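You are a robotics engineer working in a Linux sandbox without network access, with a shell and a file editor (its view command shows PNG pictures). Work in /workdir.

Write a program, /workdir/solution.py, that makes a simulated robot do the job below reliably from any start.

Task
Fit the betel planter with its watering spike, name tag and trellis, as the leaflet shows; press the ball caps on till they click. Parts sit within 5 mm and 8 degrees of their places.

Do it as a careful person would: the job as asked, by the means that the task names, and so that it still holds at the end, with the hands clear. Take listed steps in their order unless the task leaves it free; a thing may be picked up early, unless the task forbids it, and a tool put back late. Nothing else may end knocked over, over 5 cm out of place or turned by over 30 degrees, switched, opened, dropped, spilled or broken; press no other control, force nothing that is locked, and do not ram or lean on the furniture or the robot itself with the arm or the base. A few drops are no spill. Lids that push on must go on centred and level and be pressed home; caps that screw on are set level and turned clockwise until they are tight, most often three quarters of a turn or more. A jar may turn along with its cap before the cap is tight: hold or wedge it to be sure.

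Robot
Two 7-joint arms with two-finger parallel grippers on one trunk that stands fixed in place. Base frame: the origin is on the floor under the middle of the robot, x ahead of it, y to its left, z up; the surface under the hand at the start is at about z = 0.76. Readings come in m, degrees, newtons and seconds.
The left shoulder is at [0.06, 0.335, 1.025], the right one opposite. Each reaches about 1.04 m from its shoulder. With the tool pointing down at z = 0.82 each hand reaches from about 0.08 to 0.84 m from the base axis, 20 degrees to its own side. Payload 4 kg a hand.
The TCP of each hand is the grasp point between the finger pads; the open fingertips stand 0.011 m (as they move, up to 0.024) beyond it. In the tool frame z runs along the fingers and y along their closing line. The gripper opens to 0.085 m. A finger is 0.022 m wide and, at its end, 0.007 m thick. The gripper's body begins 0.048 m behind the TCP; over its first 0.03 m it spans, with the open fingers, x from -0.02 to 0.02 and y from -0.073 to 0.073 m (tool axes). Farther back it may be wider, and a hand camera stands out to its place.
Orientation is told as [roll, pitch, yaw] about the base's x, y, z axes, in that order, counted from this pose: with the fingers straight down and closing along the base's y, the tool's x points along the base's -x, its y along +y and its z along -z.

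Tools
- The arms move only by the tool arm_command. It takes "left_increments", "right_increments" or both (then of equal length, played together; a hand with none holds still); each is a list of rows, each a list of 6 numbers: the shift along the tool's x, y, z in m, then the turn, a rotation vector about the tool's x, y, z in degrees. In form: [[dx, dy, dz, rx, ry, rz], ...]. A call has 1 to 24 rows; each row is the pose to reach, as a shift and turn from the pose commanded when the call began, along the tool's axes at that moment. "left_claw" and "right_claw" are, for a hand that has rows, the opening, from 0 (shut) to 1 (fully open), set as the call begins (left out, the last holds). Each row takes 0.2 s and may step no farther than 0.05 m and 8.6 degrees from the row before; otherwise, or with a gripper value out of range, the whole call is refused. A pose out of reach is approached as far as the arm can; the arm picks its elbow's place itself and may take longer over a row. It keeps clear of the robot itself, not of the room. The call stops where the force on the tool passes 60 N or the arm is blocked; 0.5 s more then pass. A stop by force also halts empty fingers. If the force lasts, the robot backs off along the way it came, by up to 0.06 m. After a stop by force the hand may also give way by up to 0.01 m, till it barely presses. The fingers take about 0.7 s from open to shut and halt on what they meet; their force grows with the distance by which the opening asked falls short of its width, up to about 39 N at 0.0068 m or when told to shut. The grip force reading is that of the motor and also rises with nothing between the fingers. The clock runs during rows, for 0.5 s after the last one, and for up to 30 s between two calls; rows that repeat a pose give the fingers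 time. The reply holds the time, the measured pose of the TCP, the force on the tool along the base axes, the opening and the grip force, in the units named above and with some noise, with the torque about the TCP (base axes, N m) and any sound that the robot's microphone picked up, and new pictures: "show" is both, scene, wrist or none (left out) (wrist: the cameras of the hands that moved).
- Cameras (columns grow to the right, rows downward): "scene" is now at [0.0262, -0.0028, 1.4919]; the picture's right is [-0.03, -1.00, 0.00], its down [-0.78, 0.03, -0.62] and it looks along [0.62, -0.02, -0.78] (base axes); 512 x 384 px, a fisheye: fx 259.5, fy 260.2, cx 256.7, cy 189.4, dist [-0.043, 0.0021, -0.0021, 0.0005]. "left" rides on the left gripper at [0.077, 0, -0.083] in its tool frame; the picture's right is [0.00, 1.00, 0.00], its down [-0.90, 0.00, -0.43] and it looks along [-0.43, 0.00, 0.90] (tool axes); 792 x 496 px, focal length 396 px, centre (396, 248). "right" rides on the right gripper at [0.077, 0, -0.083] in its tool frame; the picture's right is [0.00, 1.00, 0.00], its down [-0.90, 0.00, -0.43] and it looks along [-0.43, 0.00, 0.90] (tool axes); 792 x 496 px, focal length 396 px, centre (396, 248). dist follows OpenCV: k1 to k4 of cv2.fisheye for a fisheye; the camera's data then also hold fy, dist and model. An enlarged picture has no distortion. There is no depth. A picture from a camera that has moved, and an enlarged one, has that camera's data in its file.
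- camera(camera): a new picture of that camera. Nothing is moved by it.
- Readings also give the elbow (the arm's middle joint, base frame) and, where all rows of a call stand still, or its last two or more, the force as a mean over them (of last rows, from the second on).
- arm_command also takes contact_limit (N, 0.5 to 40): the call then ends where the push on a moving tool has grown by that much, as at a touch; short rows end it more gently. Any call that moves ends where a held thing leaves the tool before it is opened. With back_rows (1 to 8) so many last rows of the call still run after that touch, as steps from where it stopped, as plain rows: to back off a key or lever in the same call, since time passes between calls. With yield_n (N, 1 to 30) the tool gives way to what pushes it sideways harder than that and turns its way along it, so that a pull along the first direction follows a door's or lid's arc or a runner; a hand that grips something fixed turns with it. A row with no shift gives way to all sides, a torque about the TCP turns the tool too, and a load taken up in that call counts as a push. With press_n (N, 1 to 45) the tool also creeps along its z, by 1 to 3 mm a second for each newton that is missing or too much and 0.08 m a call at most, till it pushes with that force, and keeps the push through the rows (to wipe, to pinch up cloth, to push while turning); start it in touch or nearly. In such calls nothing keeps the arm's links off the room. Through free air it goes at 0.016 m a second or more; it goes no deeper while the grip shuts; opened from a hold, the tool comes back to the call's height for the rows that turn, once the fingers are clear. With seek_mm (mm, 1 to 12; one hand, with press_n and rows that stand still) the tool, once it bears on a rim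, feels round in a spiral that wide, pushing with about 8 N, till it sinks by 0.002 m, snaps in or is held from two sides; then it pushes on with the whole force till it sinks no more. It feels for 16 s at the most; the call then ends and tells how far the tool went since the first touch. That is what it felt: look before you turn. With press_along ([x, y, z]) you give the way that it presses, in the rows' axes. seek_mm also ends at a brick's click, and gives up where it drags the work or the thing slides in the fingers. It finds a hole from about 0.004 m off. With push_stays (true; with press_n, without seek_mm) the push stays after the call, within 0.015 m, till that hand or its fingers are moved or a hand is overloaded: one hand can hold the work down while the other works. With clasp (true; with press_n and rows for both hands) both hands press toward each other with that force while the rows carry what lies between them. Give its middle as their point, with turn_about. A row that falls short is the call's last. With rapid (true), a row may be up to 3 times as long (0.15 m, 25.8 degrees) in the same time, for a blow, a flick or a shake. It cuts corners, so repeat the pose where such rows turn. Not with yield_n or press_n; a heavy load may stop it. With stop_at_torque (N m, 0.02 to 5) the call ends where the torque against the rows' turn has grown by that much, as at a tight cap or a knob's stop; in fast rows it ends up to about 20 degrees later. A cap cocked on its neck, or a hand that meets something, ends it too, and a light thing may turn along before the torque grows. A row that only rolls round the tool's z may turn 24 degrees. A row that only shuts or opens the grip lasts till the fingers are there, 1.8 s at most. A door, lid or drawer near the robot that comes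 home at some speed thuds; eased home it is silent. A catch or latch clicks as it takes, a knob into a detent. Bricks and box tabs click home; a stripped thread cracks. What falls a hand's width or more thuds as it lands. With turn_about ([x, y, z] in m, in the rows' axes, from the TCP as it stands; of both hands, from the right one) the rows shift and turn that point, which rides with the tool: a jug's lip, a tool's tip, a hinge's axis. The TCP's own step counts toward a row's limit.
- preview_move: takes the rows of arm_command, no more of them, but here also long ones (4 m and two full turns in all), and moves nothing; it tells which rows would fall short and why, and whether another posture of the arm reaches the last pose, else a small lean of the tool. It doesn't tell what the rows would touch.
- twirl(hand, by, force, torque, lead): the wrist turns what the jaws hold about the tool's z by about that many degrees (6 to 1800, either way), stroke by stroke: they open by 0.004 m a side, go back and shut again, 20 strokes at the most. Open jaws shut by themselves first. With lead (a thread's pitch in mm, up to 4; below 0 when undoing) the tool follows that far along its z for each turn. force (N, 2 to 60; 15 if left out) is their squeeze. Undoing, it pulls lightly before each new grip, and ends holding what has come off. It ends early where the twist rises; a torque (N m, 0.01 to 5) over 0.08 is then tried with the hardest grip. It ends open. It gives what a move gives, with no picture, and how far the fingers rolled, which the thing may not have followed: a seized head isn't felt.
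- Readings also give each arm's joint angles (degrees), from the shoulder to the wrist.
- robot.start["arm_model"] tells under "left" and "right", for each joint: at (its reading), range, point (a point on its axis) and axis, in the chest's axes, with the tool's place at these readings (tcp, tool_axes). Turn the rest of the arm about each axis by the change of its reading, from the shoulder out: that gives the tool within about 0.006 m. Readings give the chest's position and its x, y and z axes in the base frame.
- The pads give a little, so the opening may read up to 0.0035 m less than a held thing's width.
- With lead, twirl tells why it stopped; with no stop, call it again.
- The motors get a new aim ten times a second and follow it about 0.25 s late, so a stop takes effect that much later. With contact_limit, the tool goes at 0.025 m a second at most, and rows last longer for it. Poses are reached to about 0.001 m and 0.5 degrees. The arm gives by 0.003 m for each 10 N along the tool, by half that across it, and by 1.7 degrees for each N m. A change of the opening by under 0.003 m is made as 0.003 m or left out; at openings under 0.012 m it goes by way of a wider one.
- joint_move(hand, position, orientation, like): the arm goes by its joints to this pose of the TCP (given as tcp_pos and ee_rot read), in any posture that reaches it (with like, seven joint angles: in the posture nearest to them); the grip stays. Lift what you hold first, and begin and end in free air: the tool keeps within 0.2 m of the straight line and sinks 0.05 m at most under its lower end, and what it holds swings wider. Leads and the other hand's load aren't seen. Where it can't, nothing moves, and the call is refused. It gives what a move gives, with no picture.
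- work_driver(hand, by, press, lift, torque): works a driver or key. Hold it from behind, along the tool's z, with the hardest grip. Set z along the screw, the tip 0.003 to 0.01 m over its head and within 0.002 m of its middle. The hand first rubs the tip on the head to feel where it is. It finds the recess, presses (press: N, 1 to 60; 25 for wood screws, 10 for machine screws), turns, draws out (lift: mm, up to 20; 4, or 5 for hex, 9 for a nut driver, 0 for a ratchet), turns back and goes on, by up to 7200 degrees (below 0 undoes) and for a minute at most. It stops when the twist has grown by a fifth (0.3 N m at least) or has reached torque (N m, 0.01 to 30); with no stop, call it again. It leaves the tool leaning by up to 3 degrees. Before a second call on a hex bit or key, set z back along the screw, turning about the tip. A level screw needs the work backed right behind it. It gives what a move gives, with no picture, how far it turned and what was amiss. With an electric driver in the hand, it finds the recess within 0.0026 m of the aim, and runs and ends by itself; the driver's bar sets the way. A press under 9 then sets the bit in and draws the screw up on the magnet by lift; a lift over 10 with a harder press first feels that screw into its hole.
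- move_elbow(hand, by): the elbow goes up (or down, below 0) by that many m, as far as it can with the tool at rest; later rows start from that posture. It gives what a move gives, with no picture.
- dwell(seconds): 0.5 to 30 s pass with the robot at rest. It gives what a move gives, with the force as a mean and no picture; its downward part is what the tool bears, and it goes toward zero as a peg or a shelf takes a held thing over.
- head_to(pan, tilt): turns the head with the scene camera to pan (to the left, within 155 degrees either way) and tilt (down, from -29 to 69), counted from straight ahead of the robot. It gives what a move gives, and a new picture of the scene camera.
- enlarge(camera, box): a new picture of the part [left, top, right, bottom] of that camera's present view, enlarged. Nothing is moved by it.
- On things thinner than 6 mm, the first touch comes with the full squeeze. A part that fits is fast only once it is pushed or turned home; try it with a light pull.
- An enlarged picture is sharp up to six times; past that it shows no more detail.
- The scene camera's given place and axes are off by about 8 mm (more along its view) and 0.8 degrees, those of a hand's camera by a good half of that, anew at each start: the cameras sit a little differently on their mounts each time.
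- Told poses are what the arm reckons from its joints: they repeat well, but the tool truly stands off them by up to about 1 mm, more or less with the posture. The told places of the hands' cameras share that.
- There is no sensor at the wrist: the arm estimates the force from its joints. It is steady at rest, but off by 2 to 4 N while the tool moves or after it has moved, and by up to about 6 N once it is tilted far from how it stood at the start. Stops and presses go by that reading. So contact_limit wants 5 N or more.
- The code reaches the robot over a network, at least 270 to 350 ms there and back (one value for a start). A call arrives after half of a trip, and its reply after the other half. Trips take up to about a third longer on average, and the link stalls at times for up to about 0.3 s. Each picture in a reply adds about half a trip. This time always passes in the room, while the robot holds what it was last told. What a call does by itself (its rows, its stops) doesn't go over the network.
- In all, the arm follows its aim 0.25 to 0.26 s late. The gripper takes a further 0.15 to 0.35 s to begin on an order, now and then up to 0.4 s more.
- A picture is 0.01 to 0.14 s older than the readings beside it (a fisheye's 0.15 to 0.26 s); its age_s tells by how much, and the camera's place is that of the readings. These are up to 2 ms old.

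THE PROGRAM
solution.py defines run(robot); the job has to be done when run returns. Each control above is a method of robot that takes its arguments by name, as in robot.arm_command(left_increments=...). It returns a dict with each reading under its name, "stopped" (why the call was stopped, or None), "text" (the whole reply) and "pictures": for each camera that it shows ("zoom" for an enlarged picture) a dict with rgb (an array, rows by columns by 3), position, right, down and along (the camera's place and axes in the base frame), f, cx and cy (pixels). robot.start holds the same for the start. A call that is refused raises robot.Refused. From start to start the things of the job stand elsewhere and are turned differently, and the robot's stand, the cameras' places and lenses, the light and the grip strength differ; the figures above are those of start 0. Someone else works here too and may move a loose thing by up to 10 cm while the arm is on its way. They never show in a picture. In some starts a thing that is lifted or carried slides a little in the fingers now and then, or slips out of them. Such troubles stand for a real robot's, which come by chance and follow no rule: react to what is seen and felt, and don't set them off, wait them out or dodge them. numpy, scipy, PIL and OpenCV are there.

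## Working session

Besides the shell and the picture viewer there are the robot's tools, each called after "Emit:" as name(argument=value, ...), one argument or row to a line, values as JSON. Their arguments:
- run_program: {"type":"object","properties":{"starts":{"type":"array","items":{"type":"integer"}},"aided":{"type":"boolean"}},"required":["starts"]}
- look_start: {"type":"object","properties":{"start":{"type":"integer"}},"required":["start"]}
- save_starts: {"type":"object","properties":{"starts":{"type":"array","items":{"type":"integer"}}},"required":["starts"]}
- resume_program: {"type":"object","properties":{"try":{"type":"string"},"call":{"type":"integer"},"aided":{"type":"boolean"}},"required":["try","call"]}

Start 0 reads:
time: 0.0
left_tcp_pos: [0.4175, 0.1924, 1.107]
left_ee_rot: [0.0, 0.0, -0.1]
left_force: [0.0, 0.0, 0.0]
left_moment: [0.0, 0.0, 0.0]
left_finger_gap: 0.0853
left_gripper_force: 0.0
left_joint angles: [2.6, 10.8, -22.8, 84.2, 4.2, 85.8, 154.8]
left_elbow: [0.137, 0.332, 1.4391]
right_tcp_pos: [0.4383, -0.1399, 1.0464]
right_ee_rot: [0.0, 0.0, 0.0]
right_force: [0.0, 0.0, 0.0]
right_moment: [0.0, 0.0, 0.0]
right_finger_gap: 0.0853
right_gripper_force: 0.0
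right_joint angles: [0.4, 20.1, -37.0, 86.2, 12.2, 77.8, 141.6]
right_elbow: [0.2009, -0.336, 1.4211]
chest position: [-0.0001, 0.0002, 1.0247]
chest axes: [[1.0, -0.0002, 0.0], [0.0002, 1.0, 0.0], [0.0, 0.0, 1.0]]
head pan, tilt: [-2.0, 51.4]
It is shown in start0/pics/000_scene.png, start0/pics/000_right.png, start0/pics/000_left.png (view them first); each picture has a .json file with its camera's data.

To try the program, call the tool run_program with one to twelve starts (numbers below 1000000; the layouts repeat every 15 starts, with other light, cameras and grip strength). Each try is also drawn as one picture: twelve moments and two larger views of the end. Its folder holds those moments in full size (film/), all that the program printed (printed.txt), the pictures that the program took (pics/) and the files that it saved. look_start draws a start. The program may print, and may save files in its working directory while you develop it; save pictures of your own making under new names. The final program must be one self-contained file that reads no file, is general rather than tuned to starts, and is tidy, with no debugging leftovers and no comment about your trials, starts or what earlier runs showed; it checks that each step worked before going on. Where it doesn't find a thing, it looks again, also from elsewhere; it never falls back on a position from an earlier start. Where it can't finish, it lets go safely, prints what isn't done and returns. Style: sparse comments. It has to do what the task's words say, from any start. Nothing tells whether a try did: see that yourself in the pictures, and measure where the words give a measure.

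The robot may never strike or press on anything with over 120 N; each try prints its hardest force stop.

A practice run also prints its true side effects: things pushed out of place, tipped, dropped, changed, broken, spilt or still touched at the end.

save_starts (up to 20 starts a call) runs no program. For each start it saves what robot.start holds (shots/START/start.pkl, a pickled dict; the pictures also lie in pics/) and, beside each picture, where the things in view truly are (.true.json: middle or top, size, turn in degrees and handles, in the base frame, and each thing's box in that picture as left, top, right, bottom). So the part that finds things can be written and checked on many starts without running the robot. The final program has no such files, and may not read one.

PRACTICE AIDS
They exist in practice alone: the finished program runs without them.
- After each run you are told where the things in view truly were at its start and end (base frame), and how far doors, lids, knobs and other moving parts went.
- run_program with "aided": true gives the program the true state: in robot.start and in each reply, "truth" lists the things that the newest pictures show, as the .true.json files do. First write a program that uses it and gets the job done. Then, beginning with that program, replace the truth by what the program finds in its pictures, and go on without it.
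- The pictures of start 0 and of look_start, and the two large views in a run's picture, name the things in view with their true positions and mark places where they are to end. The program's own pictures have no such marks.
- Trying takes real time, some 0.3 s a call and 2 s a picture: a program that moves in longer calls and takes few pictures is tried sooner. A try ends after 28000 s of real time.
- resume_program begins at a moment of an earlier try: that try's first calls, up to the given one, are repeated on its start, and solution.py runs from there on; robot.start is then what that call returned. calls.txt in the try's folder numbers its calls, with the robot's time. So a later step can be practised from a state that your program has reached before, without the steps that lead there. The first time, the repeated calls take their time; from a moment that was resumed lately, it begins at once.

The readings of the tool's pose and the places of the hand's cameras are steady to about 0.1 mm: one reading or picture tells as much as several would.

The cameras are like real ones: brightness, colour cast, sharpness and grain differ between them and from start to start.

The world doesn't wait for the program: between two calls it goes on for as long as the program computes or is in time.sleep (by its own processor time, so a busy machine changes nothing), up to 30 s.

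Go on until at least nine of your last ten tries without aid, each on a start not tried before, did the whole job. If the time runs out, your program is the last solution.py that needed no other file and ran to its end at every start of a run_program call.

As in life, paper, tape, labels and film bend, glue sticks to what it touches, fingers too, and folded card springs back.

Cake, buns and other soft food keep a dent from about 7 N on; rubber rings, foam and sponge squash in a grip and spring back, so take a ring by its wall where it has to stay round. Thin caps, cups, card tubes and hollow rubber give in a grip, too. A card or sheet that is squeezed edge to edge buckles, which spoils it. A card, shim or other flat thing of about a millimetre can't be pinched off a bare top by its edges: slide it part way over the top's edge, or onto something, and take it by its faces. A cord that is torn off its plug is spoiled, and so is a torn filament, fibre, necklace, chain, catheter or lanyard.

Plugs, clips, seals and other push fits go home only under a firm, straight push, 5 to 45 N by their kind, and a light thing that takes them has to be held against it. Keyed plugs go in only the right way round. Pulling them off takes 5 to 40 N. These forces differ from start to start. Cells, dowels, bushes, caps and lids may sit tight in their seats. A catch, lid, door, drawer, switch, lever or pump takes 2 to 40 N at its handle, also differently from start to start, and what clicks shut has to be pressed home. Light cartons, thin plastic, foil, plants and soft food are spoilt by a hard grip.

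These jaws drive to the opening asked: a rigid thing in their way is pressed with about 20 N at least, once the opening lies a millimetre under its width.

```bash
cd /workdir; ls -laR . | head -50; cat start0/pics/*.json
```

```text
.:
total 16
drwxr-xr-x  4 agent agent 4096 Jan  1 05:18 .
drwxr-xr-x 22 root  root  4096 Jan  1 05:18 ..
drwxr-xr-x  2 agent agent 4096 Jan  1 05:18 pics
drwxr-xr-x  3 agent agent 4096 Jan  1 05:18 start0

./pics:
total 8
drwxr-xr-x 2 agent agent 4096 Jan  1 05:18 .
drwxr-xr-x 4 agent agent 4096 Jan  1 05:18 ..

./start0:
total 12
drwxr-xr-x 3 agent agent 4096 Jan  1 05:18 .
drwxr-xr-x 4 agent agent 4096 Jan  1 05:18 ..
drwxr-xr-x 2 agent agent 4096 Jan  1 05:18 pics

./start0/pics:
total 1300
drwxr-xr-x 2 agent agent   4096 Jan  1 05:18 .
drwxr-xr-x 3 agent agent   4096 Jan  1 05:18 ..
-rw-r--r-- 1 agent agent    197 Jan  1  1970 000_left.json
-rw-r--r-- 1 agent agent 522196 Jan  1  1970 000_left.png
-rw-r--r-- 1 agent agent    197 Jan  1  1970 000_right.json
-rw-r--r-- 1 agent agent 464133 Jan  1  1970 000_right.png
-rw-r--r-- 1 agent agent    273 Jan  1  1970 000_scene.json
-rw-r--r-- 1 agent agent 317086 Jan  1  1970 000_scene.png
{"position": [0.3402, 0.1924, 1.1898], "right": [0.0016, 1.0, -0.0017], "down": [0.9025, -0.0007, 0.4306], "along": [0.4306, -0.0022, -0.9025], "f": 395.9, "cx": 396.0, "cy": 248.0, "age_s": 0.021}{"position": [0.3608, -0.1403, 1.1297], "right": [0.001, 1.0, -0.0009], "down": [0.9028, -0.0004, 0.4302], "along": [0.4302, -0.0013, -0.9028], "f": 395.9, "cx": 396.0, "cy": 248.0, "age_s": 0.039}{"position": [0.0262, -0.0028, 1.4919], "right": [-0.0345, -0.9994, 0.0], "down": [-0.781, 0.027, -0.624], "along": [0.6236, -0.0216, -0.7814], "f": 259.5, "cx": 256.7, "cy": 189.4, "fy": 260.2, "dist": [-0.043, 0.0021, -0.0021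, 0.0005], "model": "fisheye", "age_s": 0.208}
```

View /workdir/start0/pics/000_scene.png

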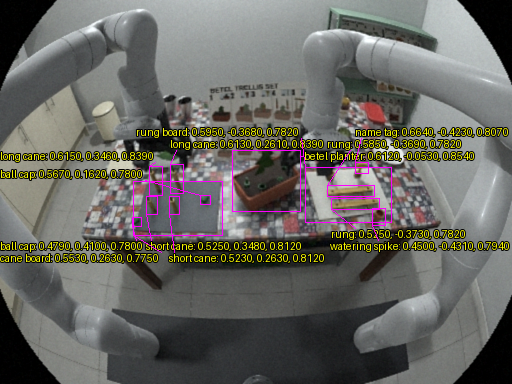

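View /workdir/start0/pics/000_right.png

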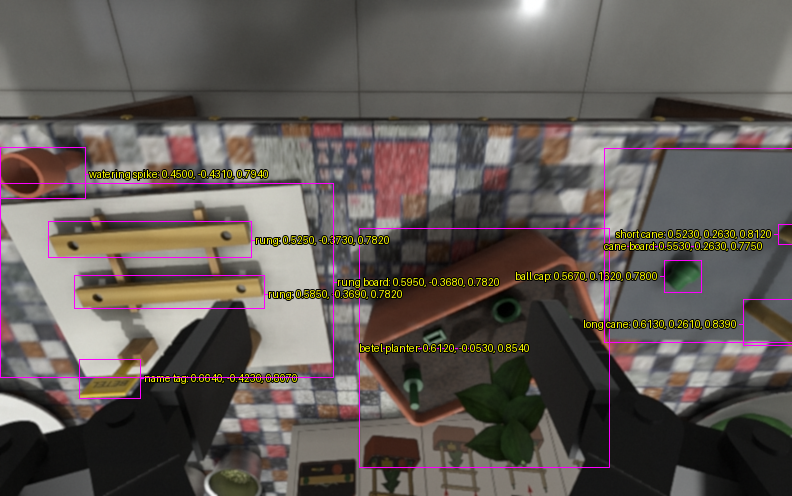

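View /workdir/start0/pics/000_left.png

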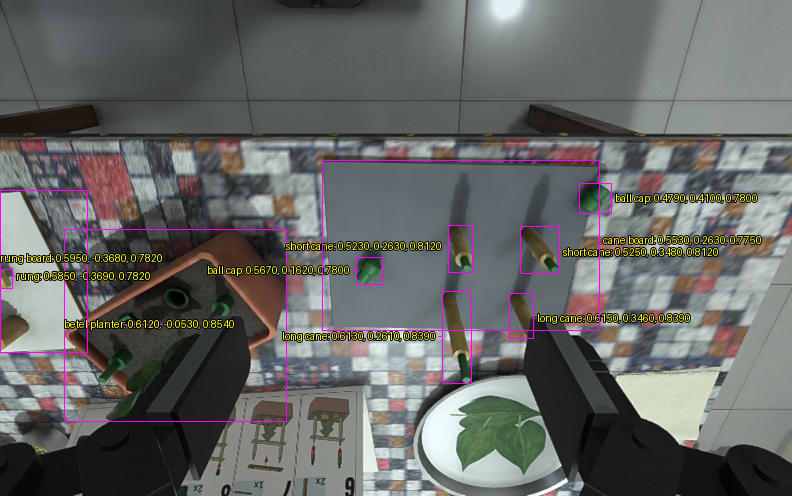

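Emit:
save_starts(
  starts=[0,1,2,3,4,5,6,7,8,9,10,11,12,13,14],
)

```text
shots/0: start.pkl, pics/000_scene.true.json, pics/000_right.true.json, pics/000_left.true.json
shots/1: start.pkl, pics/000_scene.true.json, pics/000_right.true.json, pics/000_left.true.json
shots/2: start.pkl, pics/000_scene.true.json, pics/000_right.true.json, pics/000_left.true.json
shots/3: start.pkl, pics/000_scene.true.json, pics/000_right.true.json, pics/000_left.true.json
shots/4: start.pkl, pics/000_scene.true.json, pics/000_right.true.json, pics/000_left.true.json
shots/5: start.pkl, pics/000_scene.true.json, pics/000_right.true.json, pics/000_left.true.json
shots/6: start.pkl, pics/000_scene.true.json, pics/000_right.true.json, pics/000_left.true.json
shots/7: start.pkl, pics/000_scene.true.json, pics/000_right.true.json, pics/000_left.true.json
shots/8: start.pkl, pics/000_scene.true.json, pics/000_right.true.json, pics/000_left.true.json
shots/9: start.pkl, pics/000_scene.true.json, pics/000_right.true.json, pics/000_left.true.json
shots/10: start.pkl, pics/000_scene.true.json, pics/000_right.true.json, pics/000_left.true.json
shots/11: start.pkl, pics/000_scene.true.json, pics/000_right.true.json, pics/000_left.true.json
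shots/12: start.pkl, pics/000_scene.true.json, pics/000_right.true.json, pics/000_left.true.json
shots/13: start.pkl, pics/000_scene.true.json, pics/000_right.true.json, pics/000_left.true.json
shots/14: start.pkl, pics/000_scene.true.json, pics/000_right.true.json, pics/000_left.true.json
```

```bash
cd /workdir; cat > solution.py <<'EOF'
import numpy as np
from PIL import Image
def run(robot):
    s = robot.start
    for k,v in s.items():
        if k!='pictures': print(k, v)
    r = robot.enlarge(camera='scene', box=[200,75,320,135])
    print(r['text'])
    r = robot.enlarge(camera='scene', box=[205,80,265,130])
    r = robot.enlarge(camera='scene', box=[255,75,315,125])
    r = robot.enlarge(camera='scene', box=[225,140,310,215])
    r = robot.enlarge(camera='scene', box=[125,155,230,240])
    r = robot.enlarge(camera='scene', box=[300,150,400,235])
EOF
nproc; free -g; python3 -c "import cv2, scipy, numpy; print(cv2.__version__, scipy.__version__, numpy.__version__)"; pip list 2>/dev/null
```

```text
2
               total        used        free      shared  buff/cache   available
Mem:               3           0           3           0           0           3
Swap:              0           0           0
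4.12.0 1.16.1 2.3.5
```

Emit:
run_program(
  starts=[0],
  aided=true,
)

```text
start 0: the program ran to its end; ended at 3 s after 6 calls; force stops 0; side effects: none; picture: runs/002_start0/film.png
truly, at the start (base frame, m): betel planter middle [0.612, -0.053, 0.854], turned -61.0 degrees; long cane middle [0.615, 0.346, 0.839], turned -91.0 degrees; rung middle [0.525, -0.373, 0.782], turned -86.0 degrees; short cane middle [0.525, 0.348, 0.812], turned -91.0 degrees; long cane middle [0.613, 0.261, 0.839], turned -91.0 degrees; rung middle [0.585, -0.369, 0.782], turned -86.0 degrees; short cane middle [0.523, 0.263, 0.812], turned -91.0 degrees; watering spike middle [0.45, -0.431, 0.794], turned 64.0 degrees; name tag middle [0.664, -0.423, 0.807], turned -86.0 degrees; ball cap middle [0.567, 0.162, 0.78], turned 145.0 degrees; ball cap middle [0.479, 0.41, 0.78], turned -30.0 degrees; cane board middle [0.553, 0.263, 0.775], turned -91.0 degrees; rung board middle [0.595, -0.368, 0.782], turned -86.0 degrees
truly, at the end (base frame, m): betel planter middle [0.612, -0.053, 0.854], turned -61.0 degrees; long cane middle [0.615, 0.346, 0.839], turned -91.0 degrees; rung middle [0.525, -0.373, 0.782], turned -86.0 degrees; short cane middle [0.525, 0.348, 0.812], turned -91.0 degrees; long cane middle [0.613, 0.261, 0.839], turned -91.0 degrees; rung middle [0.585, -0.369, 0.782], turned -86.0 degrees; short cane middle [0.523, 0.263, 0.812], turned -91.0 degrees; watering spike middle [0.45, -0.431, 0.794], turned 64.0 degrees; name tag middle [0.664, -0.423, 0.807], turned -86.0 degrees; ball cap middle [0.567, 0.162, 0.78], turned 145.0 degrees; ball cap middle [0.479, 0.41, 0.78], turned -30.0 degrees; cane board middle [0.553,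 0.263, 0.775], turned -91.0 degrees; rung board middle [0.595, -0.368, 0.782], turned -86.0 degrees
263, 0.812], 'size': [0.017, 0.017, 0.089], 'yaw': -91.0, 'tilt': 0, 'foot_top_z': [0.768, 0.857]}, {'name': 'watering spike', 'centre': [0.45, -0.431, 0.794], 'size': [0.036, 0.036, 0.068], 'yaw': 64.0, 'tilt': 0, 'foot_top_z': [0.76, 0.828]}, {'name': 'name tag', 'centre': [0.664, -0.423, 0.807], 'size': [0.046, 0.004, 0.078], 'yaw': -86.0, 'tilt': 0, 'foot_top_z': [0.768, 0.846]}, {'name': 'ball cap', 'centre': [0.567, 0.162, 0.78], 'size': [0.023, 0.023, 0.031], 'yaw': 145.0, 'tilt': 96, 'foot_top_z': [0.767, 0.793]}, {'name': 'ball cap', 'centre': [0.479, 0.41, 0.78], 'size': [0.023, 0.023, 0.031], 'yaw': -30.0, 'tilt': 96, 'foot_top_z': [0.767, 0.793]}, {'name': 'cane board', 'centre': [0.553, 0.263, 0.775], 'size': [0.3, 0.22, 0.03], 'yaw': -91.0, 'tilt': 0, 'foot_top_z': [0.76, 0.79]}, {'name': 'rung board', 'centre': [0.595, -0.368, 0.782], 'size': [0.3, 0.22, 0.045], 'yaw': -86.0, 'tilt': 0, 'foot_top_z': [0.76, 0.805]}]
arm_model {'left': {'at': [2.56, 10.78, -22.76, 84.17, 4.15, 85.82, 154.8], 'range': [[-175.0, 175.0], [-126.0, 126.0], [-175.0, 175.0], [2.0, 145.0], [-175.0, 175.0], [-117.0, 117.0], [-175.0, 175.0]], 'point': [[0.06, 0.33, -0.1284], [0.0602, 0.3354, 0.0], [0.0998, 0.34, 0.2067], [0.1365, 0.3325, 0.4138], [0.3218, 0.238, 0.3993], [0.4173, 0.1927, 0.3916], [0.4174, 0.1925, 0.2242]], 'axis': [[0.0, 0.0, -1.0], [0.0447, 0.999, 0.0], [0.1869, -0.0084, 0.9823], [0.4208, 0.9042, -0.0724], [0.9021, -0.4256, -0.0719], [0.4267, 0.9044, -0.0001], [0.0008, -0.0005, -1.0]], 'slides': [False, False, False, False, False, False, False], 'tcp': [0.4175, 0.1924, 0.0821], 'tool_axes': [[-1.0, 0.001, -0.0008], [0.001, 1.0, -0.0005], [0.0008, -0.0005, -1.0]]}, 'right':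 {'at': [0.43, 20.08, -36.99, 86.23, 12.23, 77.76, 141.63], 'range': [[-175.0, 175.0], [-126.0, 126.0], [-175.0, 175.0], [2.0, 145.0], [-175.0, 175.0], [-117.0, 117.0], [-175.0, 175.0]], 'point': [[0.06, -0.33, -0.1284], [0.06, -0.3354, 0.0], [0.1323, -0.3412, 0.1976], [0.2009, -0.3356, 0.3965], [0.3571, -0.2042, 0.3536], [0.4382, -0.1398, 0.3312], [0.4381, -0.1398, 0.1637]], 'axis': [[0.0, 0.0, 1.0], [-0.0075, 1.0, 0.0], [-0.3434, -0.0026, -0.9392], [-0.5711, 0.7945, 0.2066], [-0.7666, -0.6062, 0.2119], [-0.6203, 0.7843, -0.0005], [-0.0003, 0.0004, 1.0]], 'slides': [False, False, False, False, False, False, False], 'tcp': [0.4382, -0.1398, 0.0217], 'tool_axes': [[-1.0, 0.0006, -0.0003], [0.0006, 1.0, -0.0004], [0.0003, -0.0004, -1.0]]}}
3.86 times; it has an f, cx and cy of its own
```

```bash
cd /workdir; ls -R runs | head -60; cat runs/002_start0/printed.txt | cut -c1-3000; cat runs/002_start0/calls.txt; cat shots/0/pics/000_scene.true.json
```

```text
runs:
002_start0

runs/002_start0:
calls.txt
film
film.png
pics
printed.txt
solution.py

runs/002_start0/film:
00_0s.png
01_0s.png
02_0s.png
03_0s.png
04_0s.png
05_0s.png
06_3s.png
07_3s.png
08_3s.png
09_3s.png
10_3s.png
11_3s.png

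runs/002_start0/pics:
000_left.json
000_left.png
000_right.json
000_right.png
000_scene.json
000_scene.png
001_zoom.json
001_zoom.png
002_zoom.json
002_zoom.png
003_zoom.json
003_zoom.png
004_zoom.json
004_zoom.png
005_zoom.json
005_zoom.png
006_zoom.json
006_zoom.png
stopped None
text time: 0.0
left_tcp_pos: [0.4175, 0.1924, 1.107]
left_ee_rot: [0.0, 0.0, -0.1]
left_force: [0.0, 0.0, 0.0]
left_moment: [0.0, 0.0, 0.0]
left_finger_gap: 0.0853
left_gripper_force: 0.0
left_joint angles: [2.6, 10.8, -22.8, 84.2, 4.2, 85.8, 154.8]
left_elbow: [0.137, 0.332, 1.4391]
right_tcp_pos: [0.4383, -0.1399, 1.0464]
right_ee_rot: [0.0, 0.0, 0.0]
right_force: [0.0, 0.0, 0.0]
right_moment: [0.0, 0.0, 0.0]
right_finger_gap: 0.0853
right_gripper_force: 0.0
right_joint angles: [0.4, 20.1, -37.0, 86.2, 12.2, 77.8, 141.6]
right_elbow: [0.2009, -0.336, 1.4211]
chest position: [-0.0001, 0.0002, 1.0247]
chest axes: [[1.0, -0.0002, 0.0], [0.0002, 1.0, 0.0], [0.0, 0.0, 1.0]]
head pan, tilt: [-2.0, 51.4]
time 0.0
left_tcp_pos [0.4175, 0.1924, 1.107]
left_ee_rot [0.0, 0.0, -0.1]
left_force [0.0, 0.0, 0.0]
left_moment [0.0, 0.0, 0.0]
left_finger_gap 0.0853
left_gripper_force 0.0
left_joint angles [2.6, 10.8, -22.8, 84.2, 4.2, 85.8, 154.8]
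left_elbow [0.137, 0.332, 1.4391]
right_tcp_pos [0.4383, -0.1399, 1.0464]
right_ee_rot [0.0, 0.0, 0.0]
right_force [0.0, 0.0, 0.0]
right_moment [0.0, 0.0, 0.0]
right_finger_gap 0.0853
right_gripper_force 0.0
right_joint angles [0.4, 20.1, -37.0, 86.2, 12.2, 77.8, 141.6]
right_elbow [0.2009, -0.336, 1.4211]
chest position [-0.0001, 0.0002, 1.0247]
chest axes [[1.0, -0.0002, 0.0], [0.0002, 1.0, 0.0], [0.0, 0.0, 1.0]]
head pan, tilt [-2.0, 51.4]
truth [{'name': 'betel planter', 'centre': [0.612, -0.053, 0.854], 'size': [0.21, 0.12, 0.187], 'yaw': -61.0, 'tilt': 0, 'foot_top_z': [0.76, 0.947]}, {'name': 'long cane', 'centre': [0.615, 0.346, 0.839], 'size': [0.017, 0.017, 0.143], 'yaw': -91.0, 'tilt': 0, 'foot_top_z': [0.768, 0.911]}, {'name': 'rung', 'centre': [0.525, -0.373, 0.782], 'size': [0.19, 0.022, 0.008], 'yaw': -86.0, 'tilt': 0, 'foot_top_z': [0.778, 0.786]}, {'name': 'short cane', 'centre': [0.525, 0.348, 0.812], 'size': [0.017, 0.017, 0.089], 'yaw': -91.0, 'tilt': 0, 'foot_top_z': [0.768, 0.857]}, {'name': 'long cane', 'centre': [0.613, 0.261, 0.839], 'size': [0.017, 0.017, 0.143], 'yaw': -91.0, 'tilt': 0, 'foot_top_z': [0.768, 0.911]}, {'name': 'rung', 'centre': [0.585, -0.369, 0.782], 'size': [0.19, 0.022, 0.008], 'yaw': -86.0, 'tilt': 0, 'foot_top_z': [0.778, 0.786]}, {'name': 'short cane', 'centre': [0.523, 0.263, 0.812], 'size': [0.017, 0.017, 0.089], 'yaw': -91.0, 'tilt': 0, 'foot_top_z': [0.768, 0.857]}, {'name': 'watering spike', 'centre': [0.45, -0.431, 0.794], 'size': [0.036, 0.036, 0.068], 'yaw': 64.0, 'tilt': 0, 'foot_top_z': [0.76, 0.828]}, {'name': 'name tag', 'centre': [0.664, -0.423, 0.807], 'size': [0.046, 0.004, 0.078], 'yaw': -86.0, 'tilt': 0, 'foot_top_z': [0.768, 0.846]}, {'name': 'ball cap', 'centre': [0.567, 0.162, 0.78], 'size': [0.023, 0.023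, 0.031], 'yaw': 145.0, 'tilt': 96, 'foot_top_z': [0.767, 0.793]}, {'name': 'ball cap', 'centre': [0.479, 0.41, 0.78], 'size': [0.023, 0.023, 0.031], 'yaw': -30.0, 'tilt': 96, 'foot_top_z': [0.767, 0.793]}, {'name': 'cane board', 'centre': [0.553, 0.263, 0.775], 'size': [0.3, 0.22, 0.03], 'yaw': -91.0, 'tilt': 0, 'foot_top_z': [0.76, 0.79]}, {'name': 'rung board', 'centre': [0.595, -0.368, 0.782], 'size': [0.3, 0.22, 0.045], 'yaw': -86.0, 'tilt': 0, 'foot_top_z': [0.76, 0.805]}]
arm_model {'left': {'at': [2.56, 10.78, -22.76, 84.17, 4.15, 85.82, 154.8], 'range': [[-175.0, 175.0], [-126.0, 126.0], [-175.0, 175.0], [2.0, 145.0], [-175.0, 175.0], [-117.0, 117.0], [-175.0, 175.0]], 'point': [[0.06, 0.33, -0.1284], [0.0602, 0.3354, 0.0], [0.0998, 0.34, 0.2067], [0.1365, 0.3325, 0.4138], [0.3218, 0.238, 0.3993], [0.4173, 0.1927, 0.3916], [0.4174, 0.1925, 0.2242]], 'axis': [[0.0, 0.0, -1.0], [0.0447, 0.999, 0.0], [0.1869, -0.0084, 0.9823], [0.4208, 0.9042, -0.0724], [0.9021, -0.4256, -0.0719], [0.4267, 0.9044, -0.0001], [0.0008, -0.0005, -1.0]], 'slides': [False, False, False, False, False, False, False], 'tcp': [0.4175, 0.1924, 0.0821], 'tool_axes': [[-1.0, 0.001, -0.0008], [0.001, 1.0, -0.0005], [0.0008, -0.0005, -1.0]]}, 'right': {'at': [0.43, 20.08, -36.99, 86.23, 12.23, 77.76, 141.63], 'range': [[-175.0, 175.0], [-126.0, 126.0], [-175.0, 175.0], [2.0, 145.0], [-175.0, 175.0], [-117.0, 117.0], [-175.0, 175.0]], 'point': [[0.06, -0.33, -0.1284], [0.06, -0.3354, 0.0], [0.1323, -0.3412, 0.1976], [0.2009, -0.3356, 0.3965], [0.3571, -0.2042, 0.3536], [0.4382, -0.1398, 0.3312], [0.4381, -0.1398, 0.1637]], 'axis': [[0.0, 0.0, 1.0], [-0.0075, 1.0, 0.0], [-0.3434, -0.0026, -0.9392], [-0.5711, 0.7945, 0.2066], [-0.7666, -0.6062, 0.2119], [-0.6203, 0.7843, -0.0005], [-0.0003, 0.0004,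 1.0]], 'slides': [False, False, False, False, False, False, False], 'tcp': [0.4382, -0.1398, 0.0217], 'tool_axes': [[-1.0, 0.0006, -0.0003], [0.0006, 1.0, -0.0004], [0.0003, -0.0004, -1.0]]}}
3.86 times; it has an f, cx and cy of its own
1 0.2 s enlarge
2 0.7 s enlarge
3 1.2 s enlarge
4 1.7 s enlarge
5 2.2 s enlarge
6 2.6 s enlarge
{"time_s": 0.0, "things": [{"name": "betel planter", "centre": [0.612, -0.053, 0.854], "size": [0.21, 0.12, 0.187], "yaw": -61.0, "tilt": 0, "foot_top_z": [0.76, 0.947], "box": [232, 150, 300, 211]}, {"name": "long cane", "centre": [0.615, 0.346, 0.839], "size": [0.017, 0.017, 0.143], "yaw": -91.0, "tilt": 0, "foot_top_z": [0.768, 0.911], "box": [149, 166, 162, 195]}, {"name": "rung", "centre": [0.525, -0.373, 0.782], "size": [0.19, 0.022, 0.008], "yaw": -86.0, "tilt": 0, "foot_top_z": [0.778, 0.786], "box": [331, 198, 379, 209]}, {"name": "short cane", "centre": [0.525, 0.348, 0.812], "size": [0.017, 0.017, 0.089], "yaw": -91.0, "tilt": 0, "foot_top_z": [0.768, 0.857], "box": [146, 196, 157, 214]}, {"name": "long cane", "centre": [0.613, 0.261, 0.839], "size": [0.017, 0.017, 0.143], "yaw": -91.0, "tilt": 0, "foot_top_z": [0.768, 0.911], "box": [170, 164, 183, 193]}, {"name": "rung", "centre": [0.585, -0.369, 0.782], "size": [0.19, 0.022, 0.008], "yaw": -86.0, "tilt": 0, "foot_top_z": [0.778, 0.786], "box": [327, 185, 374, 196]}, {"name": "short cane", "centre": [0.523, 0.263, 0.812], "size": [0.017, 0.017, 0.089], "yaw": -91.0, "tilt": 0, "foot_top_z": [0.768, 0.857], "box": [169, 196, 179, 214]}, {"name": "watering spike", "centre": [0.45, -0.431, 0.794], "size": [0.036, 0.036, 0.068], "yaw": 64.0, "tilt": 0, "foot_top_z": [0.76, 0.828], "box": [372, 208, 385, 225]}, {"name": "name tag", "centre": [0.664, -0.423, 0.807], "size": [0.046, 0.004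, 0.078], "yaw": -86.0, "tilt": 0, "foot_top_z": [0.768, 0.846], "box": [355, 162, 368, 173]}, {"name": "ball cap", "centre": [0.567, 0.162, 0.78], "size": [0.023, 0.023, 0.031], "yaw": 145.0, "tilt": 96, "foot_top_z": [0.767, 0.793], "box": [200, 195, 210, 204]}, {"name": "ball cap", "centre": [0.479, 0.41, 0.78], "size": [0.023, 0.023, 0.031], "yaw": -30.0, "tilt": 96, "foot_top_z": [0.767, 0.793], "box": [132, 217, 141, 226]}, {"name": "cane board", "centre": [0.553, 0.263, 0.775], "size": [0.3, 0.22, 0.03], "yaw": -91.0, "tilt": 0, "foot_top_z": [0.76, 0.79], "box": [133, 181, 222, 235]}, {"name": "rung board", "centre": [0.595, -0.368, 0.782], "size": [0.3, 0.22, 0.045], "yaw": -86.0, "tilt": 0, "foot_top_z": [0.76, 0.805], "box": [305, 167, 391, 222]}]}
```

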